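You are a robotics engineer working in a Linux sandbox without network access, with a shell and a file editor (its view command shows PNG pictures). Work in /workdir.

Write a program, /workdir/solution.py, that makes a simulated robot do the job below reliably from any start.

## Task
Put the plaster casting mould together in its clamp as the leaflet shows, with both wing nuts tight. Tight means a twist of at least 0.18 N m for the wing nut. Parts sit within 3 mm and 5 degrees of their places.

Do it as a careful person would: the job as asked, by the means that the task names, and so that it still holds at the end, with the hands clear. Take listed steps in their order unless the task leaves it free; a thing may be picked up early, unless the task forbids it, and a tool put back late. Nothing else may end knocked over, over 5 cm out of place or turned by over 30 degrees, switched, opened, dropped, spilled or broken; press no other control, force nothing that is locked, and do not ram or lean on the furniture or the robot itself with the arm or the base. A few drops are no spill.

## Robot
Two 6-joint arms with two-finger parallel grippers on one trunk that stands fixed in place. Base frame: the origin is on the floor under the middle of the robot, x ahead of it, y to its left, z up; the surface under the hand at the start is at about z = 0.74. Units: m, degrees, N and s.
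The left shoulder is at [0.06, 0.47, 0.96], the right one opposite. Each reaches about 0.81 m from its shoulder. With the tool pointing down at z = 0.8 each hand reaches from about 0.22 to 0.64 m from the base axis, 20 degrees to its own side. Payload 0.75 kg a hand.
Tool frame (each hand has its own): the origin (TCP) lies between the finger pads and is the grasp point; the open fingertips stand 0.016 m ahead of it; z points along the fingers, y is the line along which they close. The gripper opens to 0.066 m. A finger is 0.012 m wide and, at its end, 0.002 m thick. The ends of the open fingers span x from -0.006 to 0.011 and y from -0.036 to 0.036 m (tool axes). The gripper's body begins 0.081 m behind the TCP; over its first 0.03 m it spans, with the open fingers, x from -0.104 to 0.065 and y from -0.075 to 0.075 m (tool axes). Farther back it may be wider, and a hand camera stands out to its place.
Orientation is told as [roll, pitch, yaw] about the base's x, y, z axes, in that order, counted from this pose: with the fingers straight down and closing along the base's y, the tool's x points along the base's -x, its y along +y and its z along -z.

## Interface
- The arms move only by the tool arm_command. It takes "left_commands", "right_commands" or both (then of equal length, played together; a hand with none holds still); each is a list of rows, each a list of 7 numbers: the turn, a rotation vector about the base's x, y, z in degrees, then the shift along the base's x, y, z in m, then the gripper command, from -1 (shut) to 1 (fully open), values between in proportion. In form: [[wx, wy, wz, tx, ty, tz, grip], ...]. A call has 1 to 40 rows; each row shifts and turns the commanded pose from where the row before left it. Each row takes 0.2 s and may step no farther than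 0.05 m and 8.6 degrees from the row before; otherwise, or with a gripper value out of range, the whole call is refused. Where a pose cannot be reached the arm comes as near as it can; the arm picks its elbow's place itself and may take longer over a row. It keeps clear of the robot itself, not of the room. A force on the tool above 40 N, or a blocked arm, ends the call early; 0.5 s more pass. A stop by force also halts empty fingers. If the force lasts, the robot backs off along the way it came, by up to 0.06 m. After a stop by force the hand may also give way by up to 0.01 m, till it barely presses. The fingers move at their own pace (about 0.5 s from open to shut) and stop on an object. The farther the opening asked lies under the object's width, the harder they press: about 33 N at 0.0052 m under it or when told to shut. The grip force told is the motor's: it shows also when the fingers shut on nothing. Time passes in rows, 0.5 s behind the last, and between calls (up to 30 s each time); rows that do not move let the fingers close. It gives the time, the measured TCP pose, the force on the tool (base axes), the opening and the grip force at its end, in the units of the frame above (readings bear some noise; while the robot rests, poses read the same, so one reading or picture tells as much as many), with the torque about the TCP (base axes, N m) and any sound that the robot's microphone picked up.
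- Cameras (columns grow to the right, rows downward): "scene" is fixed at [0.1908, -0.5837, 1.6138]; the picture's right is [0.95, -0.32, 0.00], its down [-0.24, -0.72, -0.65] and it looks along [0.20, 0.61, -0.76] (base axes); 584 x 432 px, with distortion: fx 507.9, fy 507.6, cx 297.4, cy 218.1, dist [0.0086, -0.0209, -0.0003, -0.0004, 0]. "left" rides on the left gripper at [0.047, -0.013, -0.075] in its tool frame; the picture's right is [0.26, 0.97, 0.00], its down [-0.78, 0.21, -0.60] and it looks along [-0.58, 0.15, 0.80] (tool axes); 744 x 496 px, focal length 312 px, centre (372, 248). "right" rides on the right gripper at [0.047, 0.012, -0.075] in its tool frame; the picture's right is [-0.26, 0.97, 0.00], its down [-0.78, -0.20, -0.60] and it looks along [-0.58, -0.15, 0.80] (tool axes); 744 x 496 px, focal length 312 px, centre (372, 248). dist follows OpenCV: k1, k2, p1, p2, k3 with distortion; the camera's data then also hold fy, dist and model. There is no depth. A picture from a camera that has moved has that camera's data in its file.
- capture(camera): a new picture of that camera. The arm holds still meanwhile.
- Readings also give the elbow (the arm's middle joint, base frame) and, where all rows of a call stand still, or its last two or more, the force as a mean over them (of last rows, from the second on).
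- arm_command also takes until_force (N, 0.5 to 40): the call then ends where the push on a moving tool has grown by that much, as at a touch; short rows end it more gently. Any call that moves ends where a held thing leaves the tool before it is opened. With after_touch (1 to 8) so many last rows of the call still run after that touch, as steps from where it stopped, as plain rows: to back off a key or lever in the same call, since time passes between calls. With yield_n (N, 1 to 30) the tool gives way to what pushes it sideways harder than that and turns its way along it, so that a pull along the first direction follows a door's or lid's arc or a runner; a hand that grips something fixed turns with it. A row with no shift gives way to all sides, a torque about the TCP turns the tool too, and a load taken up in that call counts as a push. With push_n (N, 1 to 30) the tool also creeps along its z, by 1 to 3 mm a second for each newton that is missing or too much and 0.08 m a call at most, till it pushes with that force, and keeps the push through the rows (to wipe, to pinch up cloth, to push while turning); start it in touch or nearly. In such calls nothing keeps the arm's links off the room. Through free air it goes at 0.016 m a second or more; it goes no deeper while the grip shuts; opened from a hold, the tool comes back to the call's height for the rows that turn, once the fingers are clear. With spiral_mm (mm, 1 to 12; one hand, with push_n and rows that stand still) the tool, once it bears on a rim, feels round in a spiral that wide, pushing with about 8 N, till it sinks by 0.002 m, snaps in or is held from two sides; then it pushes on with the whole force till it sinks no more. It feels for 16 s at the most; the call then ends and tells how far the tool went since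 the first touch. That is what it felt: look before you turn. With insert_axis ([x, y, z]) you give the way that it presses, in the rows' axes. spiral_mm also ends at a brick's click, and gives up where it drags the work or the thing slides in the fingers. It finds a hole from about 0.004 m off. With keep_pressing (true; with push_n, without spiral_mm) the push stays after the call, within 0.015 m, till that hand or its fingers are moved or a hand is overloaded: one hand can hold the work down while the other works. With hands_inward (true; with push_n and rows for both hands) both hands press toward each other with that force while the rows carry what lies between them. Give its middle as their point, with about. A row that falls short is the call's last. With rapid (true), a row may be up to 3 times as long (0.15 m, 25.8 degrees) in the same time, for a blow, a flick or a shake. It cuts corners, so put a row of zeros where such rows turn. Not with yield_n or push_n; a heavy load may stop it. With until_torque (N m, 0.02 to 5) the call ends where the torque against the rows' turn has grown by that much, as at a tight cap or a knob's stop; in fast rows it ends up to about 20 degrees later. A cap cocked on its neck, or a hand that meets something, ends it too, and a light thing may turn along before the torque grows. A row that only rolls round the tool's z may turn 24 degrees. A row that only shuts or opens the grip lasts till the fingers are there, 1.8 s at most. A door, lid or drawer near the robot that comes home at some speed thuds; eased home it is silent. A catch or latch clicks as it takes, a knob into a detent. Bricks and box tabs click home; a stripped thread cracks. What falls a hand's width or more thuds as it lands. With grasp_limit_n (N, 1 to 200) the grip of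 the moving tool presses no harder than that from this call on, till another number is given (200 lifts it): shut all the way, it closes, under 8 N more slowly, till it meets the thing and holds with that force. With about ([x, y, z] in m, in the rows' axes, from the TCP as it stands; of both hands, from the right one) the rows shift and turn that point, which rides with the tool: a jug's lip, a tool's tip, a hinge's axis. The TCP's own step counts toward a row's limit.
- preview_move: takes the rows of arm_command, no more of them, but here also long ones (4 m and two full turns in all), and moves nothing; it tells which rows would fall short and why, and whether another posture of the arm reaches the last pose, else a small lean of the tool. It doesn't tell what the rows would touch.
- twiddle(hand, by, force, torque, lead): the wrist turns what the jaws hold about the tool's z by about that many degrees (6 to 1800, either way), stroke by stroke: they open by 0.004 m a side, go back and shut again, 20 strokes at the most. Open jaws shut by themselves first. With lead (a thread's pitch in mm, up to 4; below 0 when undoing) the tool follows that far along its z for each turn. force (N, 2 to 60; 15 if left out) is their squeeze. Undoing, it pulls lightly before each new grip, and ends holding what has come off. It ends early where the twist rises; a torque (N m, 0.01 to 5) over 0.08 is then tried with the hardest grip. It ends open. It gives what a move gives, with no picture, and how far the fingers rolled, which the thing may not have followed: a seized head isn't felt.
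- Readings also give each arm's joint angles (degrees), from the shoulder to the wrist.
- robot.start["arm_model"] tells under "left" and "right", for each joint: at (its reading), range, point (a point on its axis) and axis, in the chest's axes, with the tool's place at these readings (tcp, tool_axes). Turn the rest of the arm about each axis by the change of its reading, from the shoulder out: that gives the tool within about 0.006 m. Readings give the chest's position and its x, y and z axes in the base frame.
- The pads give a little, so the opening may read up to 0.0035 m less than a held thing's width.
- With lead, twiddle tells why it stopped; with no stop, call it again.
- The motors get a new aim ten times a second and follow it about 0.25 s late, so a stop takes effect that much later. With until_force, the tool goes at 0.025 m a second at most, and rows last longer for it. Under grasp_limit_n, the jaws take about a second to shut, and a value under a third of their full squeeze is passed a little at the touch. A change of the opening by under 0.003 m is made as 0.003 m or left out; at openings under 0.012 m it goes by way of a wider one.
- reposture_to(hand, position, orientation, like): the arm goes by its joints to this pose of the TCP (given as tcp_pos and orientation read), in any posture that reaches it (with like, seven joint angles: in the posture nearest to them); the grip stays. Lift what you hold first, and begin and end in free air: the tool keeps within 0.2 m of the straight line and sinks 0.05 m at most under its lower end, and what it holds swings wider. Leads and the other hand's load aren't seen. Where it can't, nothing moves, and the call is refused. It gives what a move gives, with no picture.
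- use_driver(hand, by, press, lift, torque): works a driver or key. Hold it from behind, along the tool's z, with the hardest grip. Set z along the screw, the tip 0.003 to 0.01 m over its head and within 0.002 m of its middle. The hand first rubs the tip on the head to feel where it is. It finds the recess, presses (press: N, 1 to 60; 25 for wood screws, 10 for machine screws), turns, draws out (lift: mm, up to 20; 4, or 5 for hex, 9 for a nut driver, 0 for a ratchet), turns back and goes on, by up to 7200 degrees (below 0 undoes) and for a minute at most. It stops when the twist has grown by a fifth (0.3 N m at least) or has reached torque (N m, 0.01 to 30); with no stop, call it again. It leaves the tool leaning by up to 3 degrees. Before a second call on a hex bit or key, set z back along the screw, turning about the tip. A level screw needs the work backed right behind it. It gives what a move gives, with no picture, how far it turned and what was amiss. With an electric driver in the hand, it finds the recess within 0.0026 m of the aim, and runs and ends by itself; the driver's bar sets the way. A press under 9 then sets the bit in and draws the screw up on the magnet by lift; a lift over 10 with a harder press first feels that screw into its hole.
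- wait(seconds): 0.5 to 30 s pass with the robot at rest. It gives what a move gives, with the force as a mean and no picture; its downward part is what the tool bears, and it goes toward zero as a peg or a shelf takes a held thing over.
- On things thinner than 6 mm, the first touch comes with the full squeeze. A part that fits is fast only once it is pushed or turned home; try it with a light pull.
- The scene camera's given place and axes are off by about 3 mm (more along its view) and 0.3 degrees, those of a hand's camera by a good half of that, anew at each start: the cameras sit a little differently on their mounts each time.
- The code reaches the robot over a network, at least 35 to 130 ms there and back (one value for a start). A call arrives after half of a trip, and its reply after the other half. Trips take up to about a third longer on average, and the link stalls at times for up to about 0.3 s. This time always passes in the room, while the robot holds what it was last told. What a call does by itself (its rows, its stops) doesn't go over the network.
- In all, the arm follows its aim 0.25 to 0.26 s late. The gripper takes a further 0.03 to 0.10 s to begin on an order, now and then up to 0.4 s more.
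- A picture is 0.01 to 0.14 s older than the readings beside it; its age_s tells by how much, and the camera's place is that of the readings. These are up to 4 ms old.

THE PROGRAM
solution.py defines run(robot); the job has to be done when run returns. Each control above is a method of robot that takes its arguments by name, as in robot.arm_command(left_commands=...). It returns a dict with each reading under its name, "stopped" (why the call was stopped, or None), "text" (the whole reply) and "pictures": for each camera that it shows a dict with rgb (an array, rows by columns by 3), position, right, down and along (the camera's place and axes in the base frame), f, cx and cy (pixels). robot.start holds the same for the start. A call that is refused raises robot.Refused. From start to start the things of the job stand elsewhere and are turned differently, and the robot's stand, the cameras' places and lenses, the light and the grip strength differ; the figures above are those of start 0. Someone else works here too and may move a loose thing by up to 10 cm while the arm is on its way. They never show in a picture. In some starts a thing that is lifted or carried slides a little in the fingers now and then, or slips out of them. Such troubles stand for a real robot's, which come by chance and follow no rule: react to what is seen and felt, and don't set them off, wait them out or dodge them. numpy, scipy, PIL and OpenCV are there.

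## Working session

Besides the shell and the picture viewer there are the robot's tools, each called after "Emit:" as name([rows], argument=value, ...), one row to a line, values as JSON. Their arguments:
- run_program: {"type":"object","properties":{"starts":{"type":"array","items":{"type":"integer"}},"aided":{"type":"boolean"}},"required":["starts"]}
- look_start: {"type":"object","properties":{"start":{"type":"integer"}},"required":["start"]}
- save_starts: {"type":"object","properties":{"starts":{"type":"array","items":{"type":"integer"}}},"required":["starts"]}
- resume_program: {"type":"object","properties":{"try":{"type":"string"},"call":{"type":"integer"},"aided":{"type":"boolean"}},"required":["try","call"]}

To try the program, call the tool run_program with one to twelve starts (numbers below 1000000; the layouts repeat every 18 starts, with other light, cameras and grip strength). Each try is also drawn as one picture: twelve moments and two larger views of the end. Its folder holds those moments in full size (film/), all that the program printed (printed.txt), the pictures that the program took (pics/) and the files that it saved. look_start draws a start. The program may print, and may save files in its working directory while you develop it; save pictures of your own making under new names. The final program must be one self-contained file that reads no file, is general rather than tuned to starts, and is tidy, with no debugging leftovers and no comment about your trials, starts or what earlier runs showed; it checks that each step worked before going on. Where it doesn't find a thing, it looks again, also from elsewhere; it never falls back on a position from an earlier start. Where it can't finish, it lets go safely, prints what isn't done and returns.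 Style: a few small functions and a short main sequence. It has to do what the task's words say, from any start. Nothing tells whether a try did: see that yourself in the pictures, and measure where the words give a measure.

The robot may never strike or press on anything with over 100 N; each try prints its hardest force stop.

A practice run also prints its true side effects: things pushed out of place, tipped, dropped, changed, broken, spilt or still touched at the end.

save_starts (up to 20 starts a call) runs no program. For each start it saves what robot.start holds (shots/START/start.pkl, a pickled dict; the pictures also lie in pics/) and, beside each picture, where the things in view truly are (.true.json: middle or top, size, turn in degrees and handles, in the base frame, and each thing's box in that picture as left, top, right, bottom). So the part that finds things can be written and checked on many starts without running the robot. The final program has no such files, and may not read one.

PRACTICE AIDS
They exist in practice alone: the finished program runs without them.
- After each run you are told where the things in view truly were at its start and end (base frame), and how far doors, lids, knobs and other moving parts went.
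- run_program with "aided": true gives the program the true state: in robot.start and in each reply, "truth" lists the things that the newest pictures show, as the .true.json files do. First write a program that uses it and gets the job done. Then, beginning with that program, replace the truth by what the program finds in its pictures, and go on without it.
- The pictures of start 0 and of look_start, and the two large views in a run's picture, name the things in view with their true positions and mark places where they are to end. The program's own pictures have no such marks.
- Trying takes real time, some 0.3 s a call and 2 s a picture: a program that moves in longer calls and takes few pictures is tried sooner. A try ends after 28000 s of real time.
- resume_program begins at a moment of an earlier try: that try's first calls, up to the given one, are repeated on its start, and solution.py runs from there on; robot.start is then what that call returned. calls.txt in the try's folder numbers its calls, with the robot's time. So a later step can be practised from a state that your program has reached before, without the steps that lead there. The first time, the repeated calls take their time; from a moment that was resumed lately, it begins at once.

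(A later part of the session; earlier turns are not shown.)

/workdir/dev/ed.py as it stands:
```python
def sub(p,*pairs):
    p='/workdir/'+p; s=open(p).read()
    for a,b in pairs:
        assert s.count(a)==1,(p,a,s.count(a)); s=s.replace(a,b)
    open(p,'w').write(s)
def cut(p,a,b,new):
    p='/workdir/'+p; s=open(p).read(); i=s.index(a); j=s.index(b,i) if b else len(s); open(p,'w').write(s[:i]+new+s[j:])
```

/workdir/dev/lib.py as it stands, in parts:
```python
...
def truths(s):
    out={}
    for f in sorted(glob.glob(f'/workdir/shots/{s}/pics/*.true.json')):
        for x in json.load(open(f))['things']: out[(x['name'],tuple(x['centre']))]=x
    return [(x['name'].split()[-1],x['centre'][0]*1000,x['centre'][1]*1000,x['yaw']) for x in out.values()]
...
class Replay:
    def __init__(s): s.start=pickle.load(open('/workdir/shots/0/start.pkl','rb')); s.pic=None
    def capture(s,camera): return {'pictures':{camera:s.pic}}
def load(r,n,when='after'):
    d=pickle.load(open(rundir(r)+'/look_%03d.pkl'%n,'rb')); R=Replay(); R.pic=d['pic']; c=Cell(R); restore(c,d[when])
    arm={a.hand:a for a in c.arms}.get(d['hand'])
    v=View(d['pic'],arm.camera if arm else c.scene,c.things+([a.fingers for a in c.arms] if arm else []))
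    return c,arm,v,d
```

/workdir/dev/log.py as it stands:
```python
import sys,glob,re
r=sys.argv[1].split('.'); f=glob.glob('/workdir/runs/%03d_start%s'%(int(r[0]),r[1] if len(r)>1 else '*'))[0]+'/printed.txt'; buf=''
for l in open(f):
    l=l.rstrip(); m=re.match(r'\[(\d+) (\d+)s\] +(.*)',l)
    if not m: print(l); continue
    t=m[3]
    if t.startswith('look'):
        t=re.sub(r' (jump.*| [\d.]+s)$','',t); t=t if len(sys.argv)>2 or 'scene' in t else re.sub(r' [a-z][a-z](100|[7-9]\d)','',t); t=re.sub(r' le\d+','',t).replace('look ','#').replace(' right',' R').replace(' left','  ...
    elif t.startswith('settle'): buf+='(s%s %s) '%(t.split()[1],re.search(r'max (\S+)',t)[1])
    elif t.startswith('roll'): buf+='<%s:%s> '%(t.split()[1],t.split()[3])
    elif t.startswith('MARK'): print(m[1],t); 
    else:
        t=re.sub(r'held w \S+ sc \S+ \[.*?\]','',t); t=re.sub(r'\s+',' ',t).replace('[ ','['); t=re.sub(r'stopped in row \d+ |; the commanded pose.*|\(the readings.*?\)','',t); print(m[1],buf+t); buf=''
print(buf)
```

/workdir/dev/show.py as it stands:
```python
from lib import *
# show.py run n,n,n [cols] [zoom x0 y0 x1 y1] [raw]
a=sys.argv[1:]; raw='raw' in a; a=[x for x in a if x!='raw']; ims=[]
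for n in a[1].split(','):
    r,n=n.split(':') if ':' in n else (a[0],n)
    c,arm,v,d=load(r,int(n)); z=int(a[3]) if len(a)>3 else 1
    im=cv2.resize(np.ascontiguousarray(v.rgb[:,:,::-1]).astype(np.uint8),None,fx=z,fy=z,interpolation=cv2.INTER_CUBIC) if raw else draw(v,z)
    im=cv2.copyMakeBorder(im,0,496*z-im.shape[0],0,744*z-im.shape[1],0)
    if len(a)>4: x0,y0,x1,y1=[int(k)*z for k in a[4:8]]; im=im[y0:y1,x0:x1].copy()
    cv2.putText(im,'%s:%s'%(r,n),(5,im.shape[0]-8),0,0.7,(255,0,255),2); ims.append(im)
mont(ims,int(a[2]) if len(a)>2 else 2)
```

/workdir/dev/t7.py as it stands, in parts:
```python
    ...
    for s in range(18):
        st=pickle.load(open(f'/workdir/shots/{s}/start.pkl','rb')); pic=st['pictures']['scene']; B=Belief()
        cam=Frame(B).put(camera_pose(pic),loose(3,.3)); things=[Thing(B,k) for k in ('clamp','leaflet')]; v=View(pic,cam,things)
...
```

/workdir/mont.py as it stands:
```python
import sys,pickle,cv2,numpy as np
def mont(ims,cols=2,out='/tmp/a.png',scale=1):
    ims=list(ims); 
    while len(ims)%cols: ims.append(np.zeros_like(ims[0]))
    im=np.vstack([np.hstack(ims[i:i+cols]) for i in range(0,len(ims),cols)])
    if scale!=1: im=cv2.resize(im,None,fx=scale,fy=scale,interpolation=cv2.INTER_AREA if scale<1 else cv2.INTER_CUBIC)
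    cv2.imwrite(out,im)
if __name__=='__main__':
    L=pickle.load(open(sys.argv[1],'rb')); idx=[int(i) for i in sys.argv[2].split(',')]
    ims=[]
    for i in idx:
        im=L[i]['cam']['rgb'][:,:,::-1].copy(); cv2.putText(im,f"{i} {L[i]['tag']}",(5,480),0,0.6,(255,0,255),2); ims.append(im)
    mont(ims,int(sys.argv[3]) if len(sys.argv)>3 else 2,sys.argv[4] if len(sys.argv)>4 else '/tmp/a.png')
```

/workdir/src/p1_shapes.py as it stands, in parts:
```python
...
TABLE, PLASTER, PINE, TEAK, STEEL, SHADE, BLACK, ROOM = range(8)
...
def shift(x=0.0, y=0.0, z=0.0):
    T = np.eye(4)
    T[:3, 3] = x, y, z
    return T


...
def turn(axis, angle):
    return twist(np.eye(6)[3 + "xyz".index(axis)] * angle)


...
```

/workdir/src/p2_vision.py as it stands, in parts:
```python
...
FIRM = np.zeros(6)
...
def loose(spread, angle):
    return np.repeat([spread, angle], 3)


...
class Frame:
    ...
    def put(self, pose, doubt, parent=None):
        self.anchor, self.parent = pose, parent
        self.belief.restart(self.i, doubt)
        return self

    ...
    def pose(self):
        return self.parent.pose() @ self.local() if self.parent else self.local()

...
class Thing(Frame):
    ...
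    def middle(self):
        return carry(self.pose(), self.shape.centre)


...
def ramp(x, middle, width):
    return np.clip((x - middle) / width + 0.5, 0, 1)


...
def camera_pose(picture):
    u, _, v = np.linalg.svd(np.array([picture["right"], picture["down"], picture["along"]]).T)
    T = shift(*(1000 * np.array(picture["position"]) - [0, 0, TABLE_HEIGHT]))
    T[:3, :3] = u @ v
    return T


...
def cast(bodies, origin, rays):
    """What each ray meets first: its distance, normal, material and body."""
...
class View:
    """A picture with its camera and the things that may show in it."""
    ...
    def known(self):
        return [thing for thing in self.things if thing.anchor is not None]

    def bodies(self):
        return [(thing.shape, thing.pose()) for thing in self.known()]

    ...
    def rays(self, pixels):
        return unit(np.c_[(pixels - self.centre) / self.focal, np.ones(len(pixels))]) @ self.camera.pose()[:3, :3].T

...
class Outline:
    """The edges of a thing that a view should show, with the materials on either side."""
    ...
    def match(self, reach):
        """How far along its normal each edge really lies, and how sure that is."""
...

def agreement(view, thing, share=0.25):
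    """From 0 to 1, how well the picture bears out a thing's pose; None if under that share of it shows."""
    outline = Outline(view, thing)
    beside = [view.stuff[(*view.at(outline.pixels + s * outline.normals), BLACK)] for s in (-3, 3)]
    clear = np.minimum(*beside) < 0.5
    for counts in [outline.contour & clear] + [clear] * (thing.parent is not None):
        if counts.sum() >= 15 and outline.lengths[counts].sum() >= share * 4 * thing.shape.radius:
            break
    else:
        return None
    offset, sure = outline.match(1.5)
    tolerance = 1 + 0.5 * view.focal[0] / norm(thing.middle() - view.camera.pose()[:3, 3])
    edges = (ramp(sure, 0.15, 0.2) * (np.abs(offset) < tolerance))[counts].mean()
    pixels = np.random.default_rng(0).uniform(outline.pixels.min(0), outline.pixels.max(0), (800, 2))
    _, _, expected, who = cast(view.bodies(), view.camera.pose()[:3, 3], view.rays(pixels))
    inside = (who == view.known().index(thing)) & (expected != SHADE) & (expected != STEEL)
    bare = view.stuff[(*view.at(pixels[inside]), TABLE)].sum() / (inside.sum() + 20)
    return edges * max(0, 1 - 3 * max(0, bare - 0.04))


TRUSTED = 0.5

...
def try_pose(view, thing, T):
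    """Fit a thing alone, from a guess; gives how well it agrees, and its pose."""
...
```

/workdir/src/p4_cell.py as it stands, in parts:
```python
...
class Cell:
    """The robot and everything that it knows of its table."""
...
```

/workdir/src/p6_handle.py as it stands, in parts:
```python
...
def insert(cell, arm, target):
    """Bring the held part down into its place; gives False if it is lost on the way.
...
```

```bash
cd /workdir/dev; python log.py 23.4 | cut -c1-330
```

```text
18 MARK surveyed
NO CLEAR WAY left [28, np.float64(6.276944011975843)] [8, 8, 8, 8, 8, 8, 8, 8, 8, 8, 8, 8, 8, 8, 8, 8, 8, 8, 8, 8, 8, 8, 8, 8, 8, 8, 10, 12, 5, -2, -1, 2]
29 #1 scene cl84 fo79 co100 ba92 si100 si97 si92 si88 nu? nu? #2 L #3 L #4 L #5 R #6 R #7 R nu65 #8 L nu68 (s2 1.5) #9 L nu60 (s3 1.0) NOT HOLDING w 2.7
29 PICK False w 2.7
29 PLAN foot at [352.7 372.7 14.5] left t5 s0 l0 w42 cost 0.4 seat margin 5 0.2s
37 #10 L nu59 (s1 1.8) #11 L (s1 0.4) #12 L  err [1. 2. -0.9]
37 PICK True w 41.5 in hand [0.4 -0. 0. -0.1 -0.2 -0.2] score 0.93600374
37 PLACE foot foot [0. 0. 18. 0. 0. 0.] cost 0.0
41 #13 L #14 R nu?42  off [-2.1 0.7 18.4] rot [0.8 0.6 -0.2] err [2.3 3.2 -0.1]
44 (s1 1.6) #15 L nu69 #16 R nu?44  off [0.4 1. 13.9] rot [0.2 -0.2 0.1] err [1.8 3.7 0.4]
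52 (s5 1.0) #17 L #18 R ba62 nu?49  off [-0.7 0.3 0.4] rot [0.2 0.2 -0.3] err [2.1 4.1 -0.1]
55 #19 L nu63 #20 R ba60 nu?47  off [0.5 -0.5 -0.2] rot [0.1 -0.3 -0.1] err [2.4 4.2 -0.7]
59 #21 L #22 R ba57 nu52 PLACED foot off [0.1 -1.5 -0. 0. 0. -0.1] score 0.9605263
59 MARK placed
59 PLAN side at [490.6 27.8 35. ] left t-15 s0 l0 w15 cost 0.6 seat margin 5 0.5s
68 #23 L cl68 ba57 (s1 1.3) #24 L cl59 (s1 0.8) #25 L cl56  err [4.4 3.1 0.5]
68 PICK True w 15.8 in hand [1.1 0.2 0.9 -0.3 0.5 0.1] score 0.8711681
68 PLACE side back side [0. 0. 14. 0. 0. -90.] cost 0.0
72 #26 L si65 #27 R co63 ba?44 nu65  off [14.4 0.5 28. ] rot [0.4 -1.2 0.1] err [1.7 4.3 -0. ]
75 (s1 1.7) #28 L si66 nu54 #29 R co65 ba?42 si66 nu65  off [4.8 1.3 12.8] rot [0.5 0.3 0.2] err [2.6 4. 1.8]
79 (s1 2.0) #30 L si62 nu?48 #31 R co65 ba55 si51 nu69 nu?  off [3.7 -1.2 6.3] rot [0.5 -1.2 0.1] err [1.7 4.4 0.3]
82 #32 L si60 nu52 #33 R co62 ba51 si40  off [4.4 -1.3 4.2] rot [0.4 -2.7 -3.9] err [3.5 3.5 0.2]
85 #34 L si65 nu63 #35 R co61 ba50 si40 nu68  off [-4.3 -2.5 12.2] rot [-2.1 2.1 -2. ] err [0.4 2. -0.8]
88 (s1 2.0) #36 L si65 nu62 #37 R co57 ba?49 si54 nu63  off [6.1 1.3 16.8] rot [3. -2.5 1.4] err [1. 3.8 0.7]
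93 (s2 0.7) #38 L si64 nu68 #39 R co68 ba?49 si42 nu64  off [4.3 -3.8 5.7] rot [-1.2 -1. -1.6] err [2. 3.2 -0.4]
96 #40 L si65 nu57 #41 R co68 ba?50 si49 nu66  off [-8.4 -5.5 1.5] rot [-4.7 6.2 -4.4] err [-1.1 1.6 0.2]
99 #42 L si62 #43 R ba?43 si54 nu66  off [-5.7 -3.7 0.7] rot [-1. 1.7 0.1] err [0.4 2.8 -1.3]
103 #44 L nu51 #45 R co67 ba?49 nu69 PLACED side off [-0.3 0. 0. -0. 0. 0.4] score 0.839282
103 MARK placed
103 PLAN side at [399.5 224.2 35. ] left t15 s0 l0 w15 cost 1.7 seat margin 5 0.4s
113 #46 L ba? (s1 2.2) #47 L ba? (s2 1.4) #48 L ba?  err [2.2 2.6 0. ]
113 PICK True w 16.0 in hand [-0.8 0.3 0.2 -0.5 -0.1 -0. ] score 0.8126602
113 PLACE side left side [0. 0. 14. 0. 0. 0.] cost 0.0
NO CLEAR WAY left [np.float64(7.197127743119696), np.float64(4.641785208353604)] [19, 17, 14, 11, 8, 8, 8, 8, 8, 8, 8, 8, 8, 8, 8, 8, 8, 8, 8, 8, 8, 8, 8, 8, 8, 8, 8, 8, 8, 8, 8, 8, 8, 8, 8, 8, 8, 11, 10, 11, -4, -1, 2]
118 #49 L #50 R fo54  off [4.3 12.1 22.3] rot [0.6 -0.1 0. ] err [1.5 4.2 1.3]
124 (s4 1.2) #51 L #52 R  off [0.9 4.6 14.6] rot [0.6 -0. -0.3] err [1. 3.7 -0.4]
128 (s1 1.1) #53 L #54 R  off [-0.5 1.1 3.4] rot [0.7 -0. 0.2] err [0.7 4. 0.4]
131 #55 L #56 R  off [0.9 0.9 0.2] rot [0.6 -0.1 0.4] err [1.2 3.7 0.2]
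135 #57 L #58 R PLACED side off [0.3 -0.8 0. -0. 0. 0.4] score 0.7607924
135 MARK placed
135 PLAN side at [389.3 -87.8 35. ] right t5 s0 l0 w15 cost 2.9 SPOT margin 5 2.2s
144 #59 R fo63 (s1 0.5) #60 R fo56 nu63 (s1 0.4) #61 R  err [2.1 1.9 0.4]
144 PICK True w 16.3 in hand [0. -0.5 -0.4 0.4 -0.2 0.2] score 0.85999817
144 PLACE side spot [375. 30.1 0. 0. 0. 180. ] cost 2.7
146 #62 R  off [1.5 1.8 25.1] rot [0.6 -0.8 0.1] err [1. 2.5 0.1]
150 (s3 1.7) #63 R  off [-0.7 1.3 10.5] rot [0.1 -0.2 0. ] err [1.2 2.2 -0.5]
156 (s2 1.3) #64 R PLACED side off [-2. -0.1 -0. 0. -0. -0.4] score 1.0
156 MARK placed
156 PLAN side at [376.7 0.1 35. ] left t0 s0 l0 w15 cost 0.2 seat margin 5 0.1s
168 #65 L (s3 1.5) #66 L (s2 0.4) #67 L nu68  err [2.6 1.7 -0.2]
168 PICK True w 16.3 in hand [-0. -0.5 -0.5 0.1 -0.2 0.1] score 0.95647806
168 PLACE side right side [0. 0. 14. 0. 0. 180.] cost 0.0
NO CLEAR WAY left [np.float64(12.161427186522197), np.float64(4.999999999999986)] [15, 12, 9, 8, 8, 8, 8, 8, 8, 8, 8, 8, 8, 8, 8, 8, 8, 8, 8, 8, 8, 8, 10, 9, 11, -4, -1, 2]
172 #68 L si69 #69 R nu62  off [5.4 -11.2 30.2] rot [-0.6 -0.7 0. ] err [2. 4.1 0.2]
176 (s2 1.7) #70 L fo57 #71 R nu61  off [1.5 -6.3 17.4] rot [-0.5 -0.1 0.1] err [1.2 3.6 0.4]
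181 (s2 0.3) #72 L fo63 si68 #73 R nu62  off [-0.4 -4. 6.2] rot [-1. -0.2 -0.1] err [1.2 4.1 0.2]
184 #74 L fo65 si68 #75 R nu58  off [-1.5 -3.8 6.1] rot [-1.7 0.5 -0. ] err [0.6 3.8 0.1]
187 #76 L fo50 #77 R si59 nu60  off [-1.5 0.8 7.7] rot [-1.5 -0.2 0.4] err [1.2 4.1 0.7]
190 (s1 2.3) #78 L fo49 si60 #79 R nu61  off [1.3 -3.4 18.7] rot [-0.2 -0.3 0.1] err [0.8 4.1 0.7]
194 (s1 1.9) #80 L fo57 si60 #81 R nu56  off [1.4 -3.4 6.3] rot [-0.5 -0.1 0. ] err [1. 4.1 0.3]
197 #82 L fo56 si64 #83 R nu57  off [1.3 -3.5 6.1] rot [-1.4 -0. 0. ] err [0.9 3.7 0.1]
200 #84 L fo56 #85 R nu56  off [-1.3 1.1 12. ] rot [-0.8 0.6 0. ] err [0.9 3.8 0. ]
204 (s2 1.9) #86 L #87 R nu57  off [-0. -7.2 13.5] rot [-0.4 -0.2 -0.3] err [0.6 3.5 0.5]
209 (s2 1.6) #88 L fo56 si55 #89 R nu59  off [-0.3 0.8 0.3] rot [-0.2 0.3 0.2] err [0.7 3.5 0.3]
212 #90 L fo56 si66 #91 R co67 nu56  off [-1.4 0.3 0.1] rot [-0.2 1.3 0.2] err [0.3 3.1 0.1]
216 #92 L fo52 #93 R nu60 PLACED side off [0.2 -0.3 0. 0. -0. -0.5] score 0.9307405
216 MARK placed
216 PLAN side at [571.4 -99.3 35. ] right t-20 s0 l0 w15 cost 3.6 SPOT margin 5 0.9s
227 #94 R (s2 0.8) #95 R (s2 0.8) #96 R  err [1.4 4.5 0.2]
227 PICK True w 16.0 in hand [0.7 -0.4 -0.2 -0.1 0.4 -0.3] score 0.9194531
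227 PLACE side spot [375. 80.1 0. 0. 0. 180. ] cost 2.8
229 #97 R si45  off [-1.3 8.1 28.6] rot [1.3 0.2 0.1] err [1.8 2.3 0.6]
231 (s1 2.1) #98 R fo69  off [-2.2 -0.6 8.7] rot [-0. 0. 0.1] err [1.8 2.4 1.7]
237 (s2 1.5) #99 R PLACED side off [-2.9 -2.3 -0. -0. 0. 0.1] score 1.0
237 MARK placed
237 PLAN side at [377.9 52.3 35. ] left t5 s0 l0 w15 cost 0.3 seat margin 5 0.1s
246 #100 L cl45 (s1 0.9) #101 L (s1 1.4) #102 L  err [3. 1.8 0.8]
246 PICK True w 16.0 in hand [0.5 -0.5 -0.7 0.4 0.3 0.6] score 0.90923184
246 PLACE side front side [0. 0. 14. 0. 0. 90.] cost 0.0
NO CLEAR WAY left [np.float64(15.118902201360562), np.float64(5.920637850549835)] [12, 9, 8, 8, 8, 8, 8, 8, 8, 8, 8, 8, 8, 8, 8, 8, 8, 8, 8, 8, 8, 8, 8, 8, 8, 8, 8, 8, 8, 8, 8, 10, 12, 10, -3, -1, 2]
250 #103 L si64 si66 #104 R nu63  off [-9.4 -1.4 28.7] rot [-0.2 -0.1 -0. ] err [1.2 3.1 -0.3]
253 (s1 1.2) #105 L si63 si64 #106 R nu64  off [-6.4 -2. 16.3] rot [-0.4 -0. -0.1] err [0.2 2.6 0.3]
257 (s1 1.8) #107 L si57 si68 #108 R nu65  off [1.4 0.1 -0.1] rot [-0.1 0.5 0.1] err [0.3 3.4 -0.1]
260 #109 L fo67 si56 si62 #110 R nu63  off [1.8 -0.2 -0.2] rot [-0.1 0.1 0.1] err [0.5 3. -0.2]
264 #111 L fo66 si47 si54 si55 #112 R nu57 PLACED side off [-0.7 -0.7 0. -0. 0. 0.2] score 0.8380651
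264 MARK placed
264 PLAN collar at [387.9 629.6 11. ] left t5 s0 l0 w24 cost 0.4 seat margin 5 0.1s
273 #113 L (s1 1.5) #114 L (s1 1.3) #115 L  err [-5. 3.3 0.3]
273 PICK True w 24.8 in hand [1.5 0.7 1.3 2. -0.1 1.8] score 0.8329773
273 PLACE collar collar [0. 0. 78. -0. -0. -90.] cost 0.0
277 #116 L fo48 si24 #117 R si42 si43  off [-0.2 -2.6 21.4] rot [-0.1 0.5 -0.2] err [0.3 3.5 0.4]
281 (s2 1.2) #118 L fo39 #119 R co63 si38  off [-0.1 -1.2 15.1] rot [0.5 -0. -0.2] err [-0.6 4.5 0.1]
289 (s5 1.4) #120 L fo42 #121 R co56  off [2. -0.2 3.6] rot [0.3 -0.1 -0.2] err [0.4 3.4 0.6]
292 #122 L fo44 #123 R  off [0.7 0.1 0.4] rot [0.3 -0.2 0.1] err [1. 3.6 0.4]
295 #124 L fo46 #125 R  off [0.7 -0. 0.2] rot [0.3 -0. 0.1] err [0.2 3.5 0.2]
299 #126 L #127 R PLACED collar off [0.2 0.7 -0. -0. 0. 89.9] score 0.7124932
299 MARK placed
299 PLAN bar at [681.8 361.6 6. ] left t0 s0 l5 w10 cost 7.9 seat margin 5 1.2s
309 #128 L cl56 (s1 1.4) #129 L ba68 (s2 1.3) #130 L ba46 nu67  err [-0. 4.6 -1.9]
309 PICK True w 9.0 in hand [-1.4 0.5 -2.2 -0.4 0.2 0. ] score 0.4604868
Stopped: there is no place to put the bar. Not done: bar, left wing nut, right wing nut, tightening.
While withdrawing, there is no place to put the bar.
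310 MARK end
310 real 740 cpu 134
```

```bash
cd /workdir/dev; grep -n "" ../runs/023_start4/printed.txt | sed -n 1,22p | cut -c1-260; python show.py 23.4 8,9,10 2 2 200 100 620 496
```

```text
1:[5 9s] look 1 scene cl84 le79 fo79 co100 ba92 si100 si97 si92 si88 nu? nu?  19.6s
2:[7 32s] look 2 left cl90 le79 ba97 si99 si98 nu90 nu81 jump [ 3.7  1.2 -1.   0.9 -0.6 -1.9] 2.3s
3:[9 37s] look 3 left cl97 le79 fo97 co87 ba98 nu94 jump [ 0.5  0.4  0.8  0.1 -0.3 -0.1] 0.6s
4:[11 41s] look 4 left cl93 le79 ba98 si100 si98 si97 nu72 jump [-0.7 -0.   0.1 -0.2  0.2  0.1] 0.7s
5:[14 49s] look 5 right cl91 le79 fo89 co91 ba87 si95 si91 nu79 jump [ 2.3  2.3 -2.3 -1.2  0.5  1.7] 0.9s
6:[16 52s] look 6 right cl91 le79 fo96 co81 ba92 si94 jump [-2.2 -1.5  0.7 -0.   0.1 -0.1] 0.7s
7:[18 57s] look 7 right cl87 le79 ba91 si98 si94 nu65 nu71 jump [-0.6  1.1  1.5 -0.1 -0.   0.2] 0.7s
8:[18 57s] MARK surveyed
9:NO CLEAR WAY left [28, np.float64(6.276944011975843)] [8, 8, 8, 8, 8, 8, 8, 8, 8, 8, 8, 8, 8, 8, 8, 8, 8, 8, 8, 8, 8, 8, 8, 8, 8, 8, 10, 12, 5, -2, -1, 2]
10:[21 72s] look 8 left le79 nu68 jump [-1.3 -0.3  2.1  0.  -0.1 -0. ] 0.2s
11:[23 74s]   settle 2 calls miss [0.6 1.3 1.1] max 1.5 q [ 28.  61.  55.  23.  20. -45.]
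12:[24 74s] look 9 left le79 nu60 jump [ 0.4  0.4  0.  -0.  -0.   0. ] 0.2s
13:[27 78s]   settle 3 calls miss [-0.5  0.5 -1.8] max 1.0 q [ 28.  67.  45.  20.  24. -42.]
14:[29 80s] NOT HOLDING w 2.7
15:[29 80s] PICK False w 2.7
16:[29 80s] PLAN foot at [352.7 372.7  14.5] left t5 s0 l0 w42 cost 0.4 seat margin 5 0.2s
17:[31 86s] look 10 left cl89 le79 fo100 co85 ba95 nu59 jump [ 0.9  0.8 -0.3  0.1 -0.1 -0.1] 0.8s
18:[32 88s]   settle 1 calls miss [-1.5 -0.8 -1.6] max 1.8 q [ 19.  17. 124.  -2.  43.   4.]
19:[33 88s] look 11 left cl87 le79 fo100 jump [ 0.1  0.2  0.5  0.1 -0.1  0.1] 0.4s
20:[34 90s]   settle 1 calls miss [-0.2  0.4 -0.4] max 0.4 q [ 19.  21. 125.  -1.  39.   3.]
21:[37 92s] look 12 left cl88 le79 fo94 jump [-0.7 -0.   1.3 -0.1  0.  -0.2] 0.4s
22:[37 92s]   held w 41.5 sc 0.93600374 [  2.4   0.   31.5   1.9  -5.  -45.2] err [ 1.   2.  -0.9]
```

View /tmp/a.png

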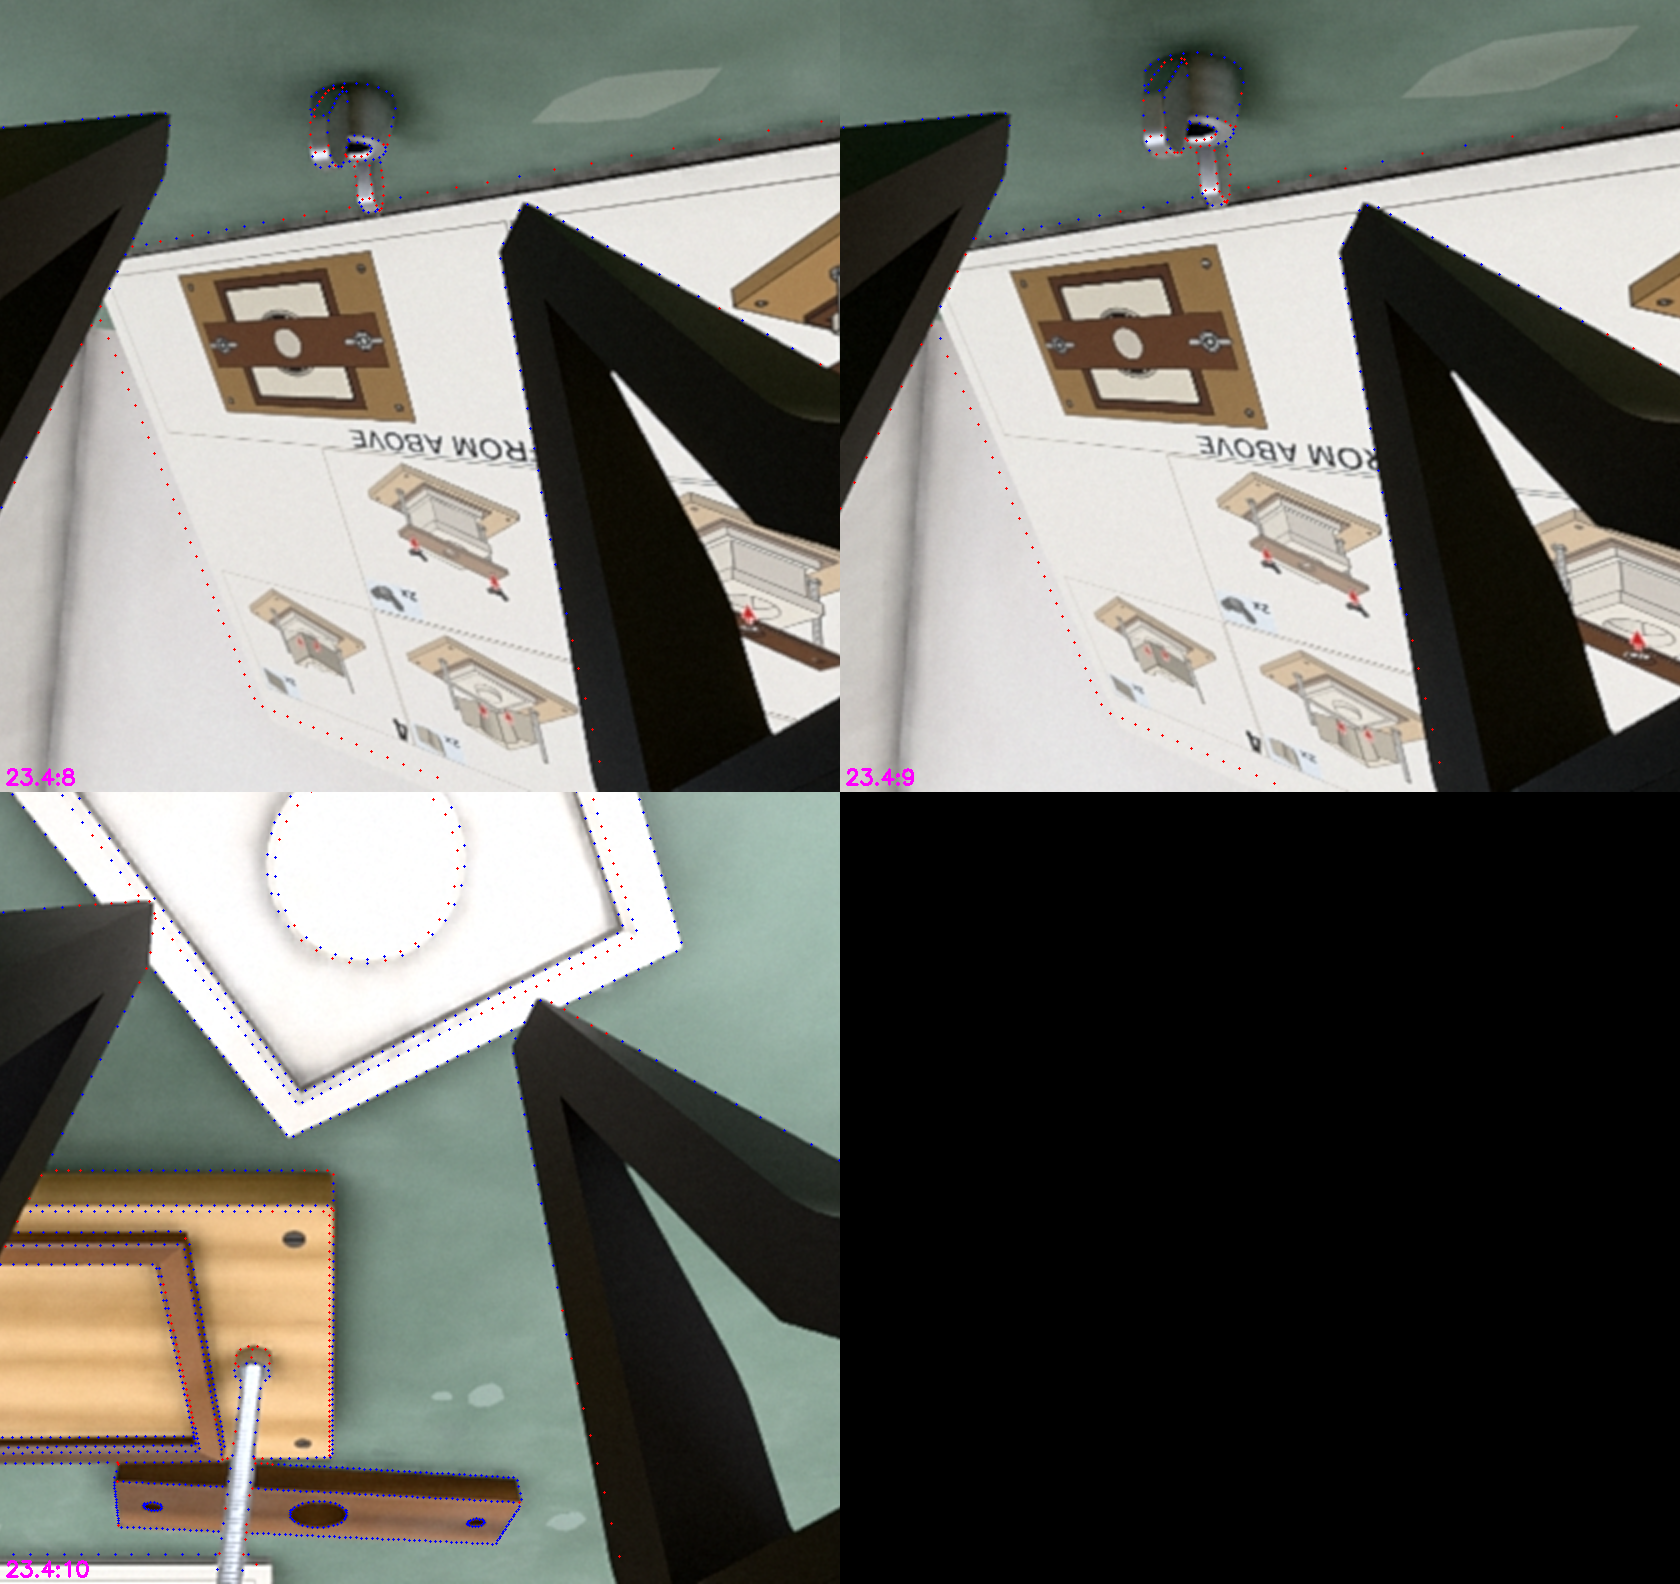

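```bash
cd /workdir/dev; python log.py 23.1 | cut -c1-250 | head -50; ls ../runs/023_start4 | grep -v look_ | head -30; sed -n 25,34p ../runs/023_start4/calls.txt | cut -c1-250
```

```text
44 MARK surveyed
44 #1 scene cl82 fo88 co? ba86 si97 si96 si95 si93 nu81 nu? #2 L co? nu? #3 L co? nu? #4 L co? nu57 #5 R co? #6 R co? #7 R co? ba?46 #8 scene cl83 fo87 co? ba89 si97 si96 si95 si94 nu79 nu?47 #9 L co? nu? #10 R co? #11 R cl67 co? #12 R co? #13 R co? 
46 #20 L fo?49 co? PICK False w 62.2
48 #21 scene cl83 fo86 co? ba87 si96 si96 si96 si94 nu82 nu?47 PLAN foot at [478.9 446.7 14.5] left t35 s0 l0 w42 cost 2.4 seat margin 5 0.1s
62 #22 L fo52 co? nu? (s1 1.5) #23 L fo60 co? nu? (s8 2.1) NOT HOLDING w 0.0
62 PICK False w 0.0
64 #24 scene cl82 fo92 co? ba87 si97 si96 si96 si90 nu81 nu52 PLAN foot at [491.1 462.1 14.5] left t35 s0 l0 w42 cost 2.4 seat margin 5 0.1s
74 #25 L fo57 co? ba59 (s1 2.0) #26 L fo58 co? ba?38 (s4 1.5) NOT HOLDING w 0.0
74 PICK False w 0.0
76 #27 scene cl83 fo92 co? ba87 si97 si96 si97 si94 nu82 nu?48 PLAN foot at [489.3 463. 14.5] left t35 s0 l0 w42 cost 2.4 seat margin 5 0.1s
89 #28 L fo58 co? ba?48 nu? (s1 2.3) #29 L fo60 co? ba?43 nu? (s8 2.3) STOPPED (left hand): the force on the tool passed its limit at 40 N 
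90 NOT HOLDING w 0.0
90 PICK False w 0.0
93 #30 scene cl82 fo90 co? ba88 si96 si96 si96 si93 nu83 nu?48 PLAN foot at [491.1 462.4 14.5] left t35 s0 l0 w42 cost 2.4 seat margin 5 0.1s
111 #31 L fo55 co? ba59 nu? (s2 0.4) #32 L fo62 co? ba?43 nu? (s12 2.8) STOPPED (left hand): the force on the tool passed its limit at 45 N 
112 NOT HOLDING w 0.0
112 PICK False w 0.0
115 #33 scene cl82 fo91 co? ba84 si96 si96 si96 si92 nu81 nu?47 PLAN foot at [490.9 469.6 14.5] left t35 s0 l0 w42 cost 2.4 seat margin 5 0.2s
128 #34 L fo54 co? ba55 nu? (s1 1.0) #35 L fo61 co? nu? STOPPED (left hand): the force on the tool passed its limit at 42 N 
134 (s13 3.5) NOT HOLDING w 0.0
134 PICK False w 0.0
137 #36 scene cl82 fo90 co? ba88 si97 si96 si97 si93 nu81 nu50 PLAN foot at [498. 482.9 14.5] left t35 s0 l0 w42 cost 2.4 seat margin 5 0.2s
152 #37 L fo56 co? ba64 (s1 2.4) #38 L fo58 co? (s10 2.4) STOPPED (left hand): the force on the tool passed its limit at 40 N 
153 NOT HOLDING w 0.0
153 PICK False w 0.0
156 #39 scene cl82 fo91 co? ba86 si96 si96 si94 si92 nu82 nu?48 PLAN foot at [497. 484.3 14.5] left t35 s0 l0 w42 cost 2.4 seat margin 5 0.1s
169 #40 L fo58 co? ba65 nu? (s2 1.2) #41 L fo63 co? nu? (s6 2.0) NOT HOLDING w 0.0
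169 PICK False w 0.0
171 #42 scene cl82 fo90 co? ba87 si97 si96 si96 si93 nu83 nu?46 PLAN foot at [508.1 499.5 14.5] left t35 s0 l0 w42 cost 2.4 seat margin 5 0.2s
186 #43 L fo57 co? ba52 nu? (s2 0.7) #44 L fo62 co? nu? STOPPED (left hand): the force on the tool passed its limit at 40 N 
191 (s13 2.8) NOT HOLDING w 0.0
191 PICK False w 0.0
194 #45 scene cl82 fo91 co? ba84 si97 si96 si95 si93 nu80 nu51 PLAN foot at [508. 499.3 14.5] left t35 s0 l0 w42 cost 2.4 seat margin 5 0.1s
210 #46 L fo56 co? ba55 (s1 2.3) #47 L fo58 co? (s10 2.0) NOT HOLDING w 0.0
210 PICK False w 0.0
Stopped: the foot could not be put in place. Not done: foot, back side, left side, right side, front side, collar, bar, left wing nut, right wing nut, tightening.
211 MARK end
211 real 400 cpu 76

calls.txt
film
film.png
mark_103.pkl
mark_135.pkl
mark_156.pkl
mark_18.pkl
mark_216.pkl
mark_237.pkl
mark_264.pkl
mark_299.pkl
mark_310.pkl
mark_59.pkl
pics
printed.txt
solution.py
25 75.9 s arm_command
26 76.8 s arm_command
27 77.5 s arm_command
28 78.9 s arm_command
29 80.2 s arm_command
30 86.1 s arm_command
31 86.1 s capture
32 88.3 s arm_command
33 88.4 s capture
34 90.0 s arm_command
```

```bash
cd /workdir/dev; python show.py 23.9 79,83,105,23.4:130,23.4:33,23.4:75 2
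```

```text
(no output)
```

View /tmp/a.png

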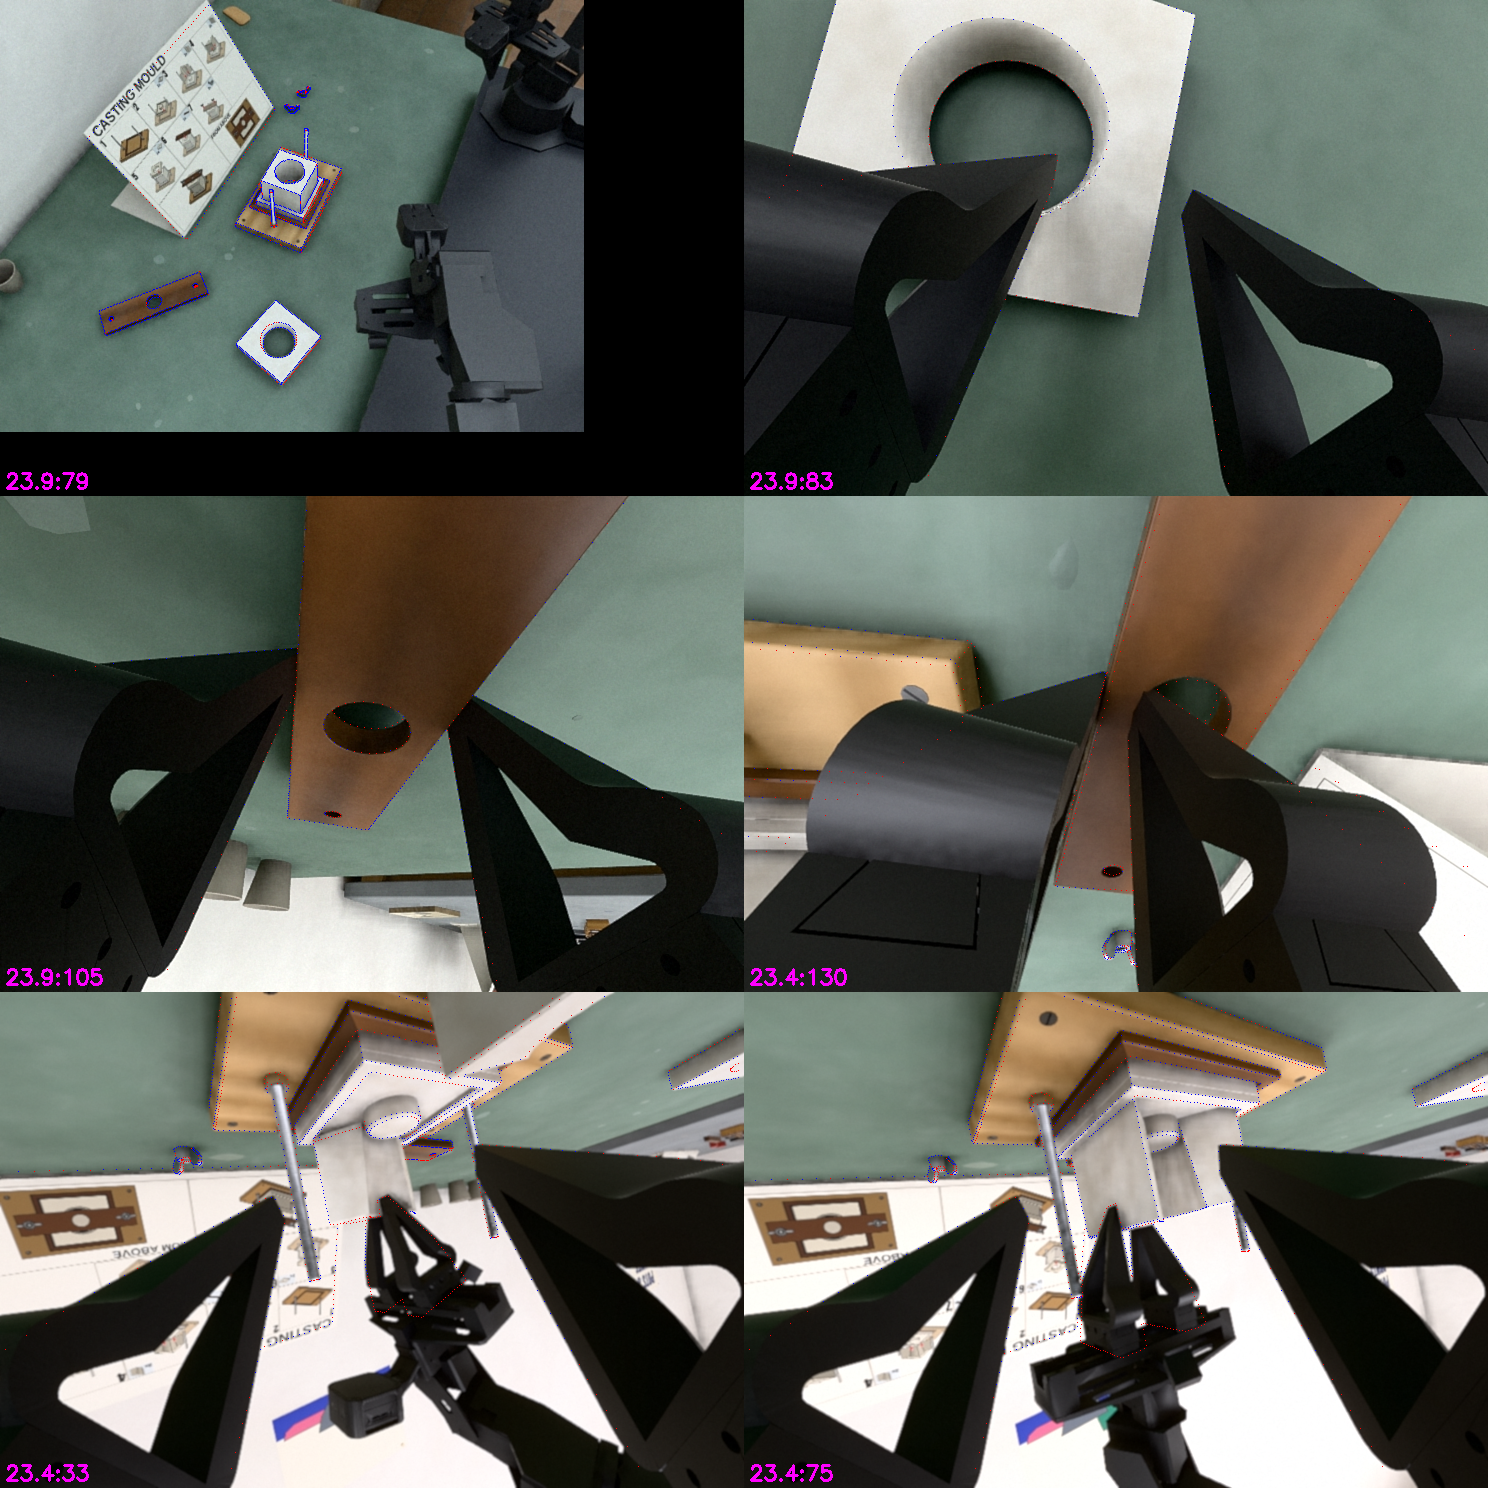

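```bash
cd /workdir/dev; cat > /tmp/e.py <<'E'
import sys; sys.path.insert(0,'/workdir/dev')
from ed import *
cut('src/p2_vision.py','def agreement(','TRUSTED = 0.5','''def agreement(view, thing, share=0.25, inner=False):
    """From 0 to 1, how well the picture bears out a thing's contour or its inner edges; None if too little shows."""
    outline = Outline(view, thing)
    dark = np.array([view.stuff[(*view.at(outline.pixels + s * outline.normals), BLACK)] > 0.5 for s in (-3, 3)])
    clear = ~dark.all(0) & ~(dark & (outline.sides == TABLE)).any(0)
    for counts in [clear & (outline.contour != inner)] + [clear] * (thing.parent is not None):
        if counts.sum() >= 15 and outline.lengths[counts].sum() >= share * 4 * thing.shape.radius:
            break
    else:
        return None
    offset, sure = outline.match(1.5)
    tolerance = 1 + 0.5 * view.focal[0] / norm(thing.middle() - view.camera.pose()[:3, 3])
    edges = (ramp(sure, 0.15, 0.2) * (np.abs(offset) < tolerance))[counts].mean()
    pixels = np.random.default_rng(0).uniform(outline.pixels.min(0), outline.pixels.max(0), (800, 2))
    _, _, expected, who = cast(view.bodies(), view.camera.pose()[:3, 3], view.rays(pixels))
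    inside = (who == view.known().index(thing)) & (expected != SHADE) & (expected != STEEL)
    bare = view.stuff[(*view.at(pixels[inside]), TABLE)].sum() / (inside.sum() + 20)
    return edges * max(0, 1 - 3 * max(0, bare - 0.04))


''')
E
python /tmp/e.py; cat > t11.py <<'E'
from lib import *
# foot/collar discrimination: contour & inner for each model at each true place
def test(v,c,places,tag):
    out=[]
    for t in c.things: 
        if t.kind in('foot','collar'): t.anchor=None
    for kind in ('foot','collar'):
        t=next(t for t in c.things if t.kind==kind)
        for at in ('foot','collar'):
            if at not in places: continue
            s,T=try_pose(v,t,places[at]); t.put(T,FIRM); i=agreement(v,t,0.1,True); t.anchor=None
            out.append('%s@%s %3.0f/%-4s'%(kind[0],at[0],100*s,'-' if i is None else '%.0f'%(100*i)))
    print(tag,' '.join(out),flush=True)
for s in range(18):
    st=pickle.load(open(f'/workdir/shots/{s}/start.pkl','rb')); c=Cell(Replay()); c.scene.put(camera_pose(st['pictures']['scene']),loose(3,.3)); v=View(st['pictures']['scene'],c.scene,c.things)
    test(v,c,{k:shift(x,y)@turn('z',a) for k,x,y,a in truths(s)},s)
for r,ns in (('23.9',[8,9,11,12,13,79,80,82,83]),('23.4',[3,5,6,10,11,113,114]),('17',[2,3,4,5,6,7,8,9])):
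    for n in ns:
        try: c,arm,v,d=load(r,n)
        except Exception as e: continue
        test(v,c,{t.kind:t.pose() for t in c.things if t.anchor is not None and t.parent is None},(r,n))
E
python t11.py
```

```text
0 f@f  36/37   f@c  56/12   c@f  26/15   c@c  65/29  
1 f@f  76/85   f@c  88/43   c@f  59/50   c@c  95/89  
2 f@f 100/97   f@c  61/9    c@f  73/54   c@c 100/65  
3 f@f  81/97   f@c  64/16   c@f  52/62   c@c 100/60  
4 f@f  78/92   f@c  68/9    c@f  58/65   c@c 100/58  
5 f@f  58/98   f@c  61/16   c@f  40/71   c@c 100/61  
6 f@f  99/99   f@c  33/19   c@f  72/49   c@c  65/80  
7 f@f  99/94   f@c  45/13   c@f  56/57   c@c  72/65  
8 f@f  92/97   f@c  95/43   c@f  68/74   c@c  89/67  
9 f@f  93/99   f@c  58/17   c@f  67/51   c@c  77/72  
10 f@f 100/97   f@c  10/21   c@f  70/46   c@c  93/97  
11 f@f  99/95   f@c  62/15   c@f  69/61   c@c  89/71  
12 f@f  95/87   f@c  71/22   c@f  65/44   c@c  56/37  
13 f@f  51/43   f@c  88/36   c@f  41/23   c@c  98/82  
14 f@f  40/58   f@c  66/17   c@f  64/63   c@c 100/77  
15 f@f  51/49   f@c  89/53   c@f  34/7    c@c  93/84  
16 f@f 100/97   f@c  65/8    c@f  73/64   c@c 100/70  
17 f@f 100/88   f@c  51/14   c@f  69/40   c@c  82/77  
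('23.9', 8) f@f  93/100  f@c  46/17   c@f  67/53   c@c  69/72  
('23.9', 9) f@f   0/99   f@c   0/-    c@f  88/3    c@c   0/-   
('23.9', 11) f@f   0/-    f@c   0/-    c@f   0/-    c@c   0/-   
('23.9', 12) f@f  89/97   f@c  66/12   c@f  30/18   c@c  86/81  
('23.9', 13) f@f  88/97   f@c  69/16   c@f  30/23   c@c  83/86  Traceback (most recent call last):
  File "/workdir/dev/t11.py", line 21, in <module>
    test(v,c,{t.kind:t.pose() for t in c.things if t.anchor is not None and t.parent is None},(r,n))
    ~~~~^^^^^^^^^^^^^^^^^^^^^^^^^^^^^^^^^^^^^^^^^^^^^^^^^^^^^^^^^^^^^^^^^^^^^^^^^^^^^^^^^^^^^^^^^^^^
  File "/workdir/dev/t11.py", line 11, in test
    s,T=try_pose(v,t,places[at]); t.put(T,FIRM); i=agreement(v,t,0.1,True); t.anchor=None
        ~~~~~~~~^^^^^^^^^^^^^^^^
  File "/workdir/src/p2_vision.py", line 373, in try_pose
    lock_on(view, thing, own / 4)
    ~~~~~~~^^^^^^^^^^^^^^^^^^^^^^
  File "/workdir/src/p2_vision.py", line 247, in lock_on
    outline = Outline(view, thing, 100)
  File "/workdir/src/p2_vision.py", line 188, in __init__
    met = cast(view.bodies(), eye, beside.reshape(-1, 3))
               ~~~~~~~~~~~^^
  File "/workdir/src/p2_vision.py", line 154, in bodies
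    return [(thing.shape, thing.pose()) for thing in self.known()]
                          ~~~~~~~~~~^^
  File "/workdir/src/p2_vision.py", line 59, in pose
    return self.parent.pose() @ self.local() if self.parent else self.local()
           ~~~~~~~~~~~~~~~~^^
  File "/workdir/src/p2_vision.py", line 59, in pose
    return self.parent.pose() @ self.local() if self.parent else self.local()
                                                                 ~~~~~~~~~~^^
  File "/workdir/src/p2_vision.py", line 56, in local
    return self.anchor @ twist(self.belief.mean[self.i])
           ~~~~~~~~~~~~^~~~~~~~~~~~~~~~~~~~~~~~~~~~~~~~~
ValueError: matmul: Input operand 0 does not have enough dimensions (has 0, gufunc core with signature (n?,k),(k,m?)->(n?,m?) requires 1)
```

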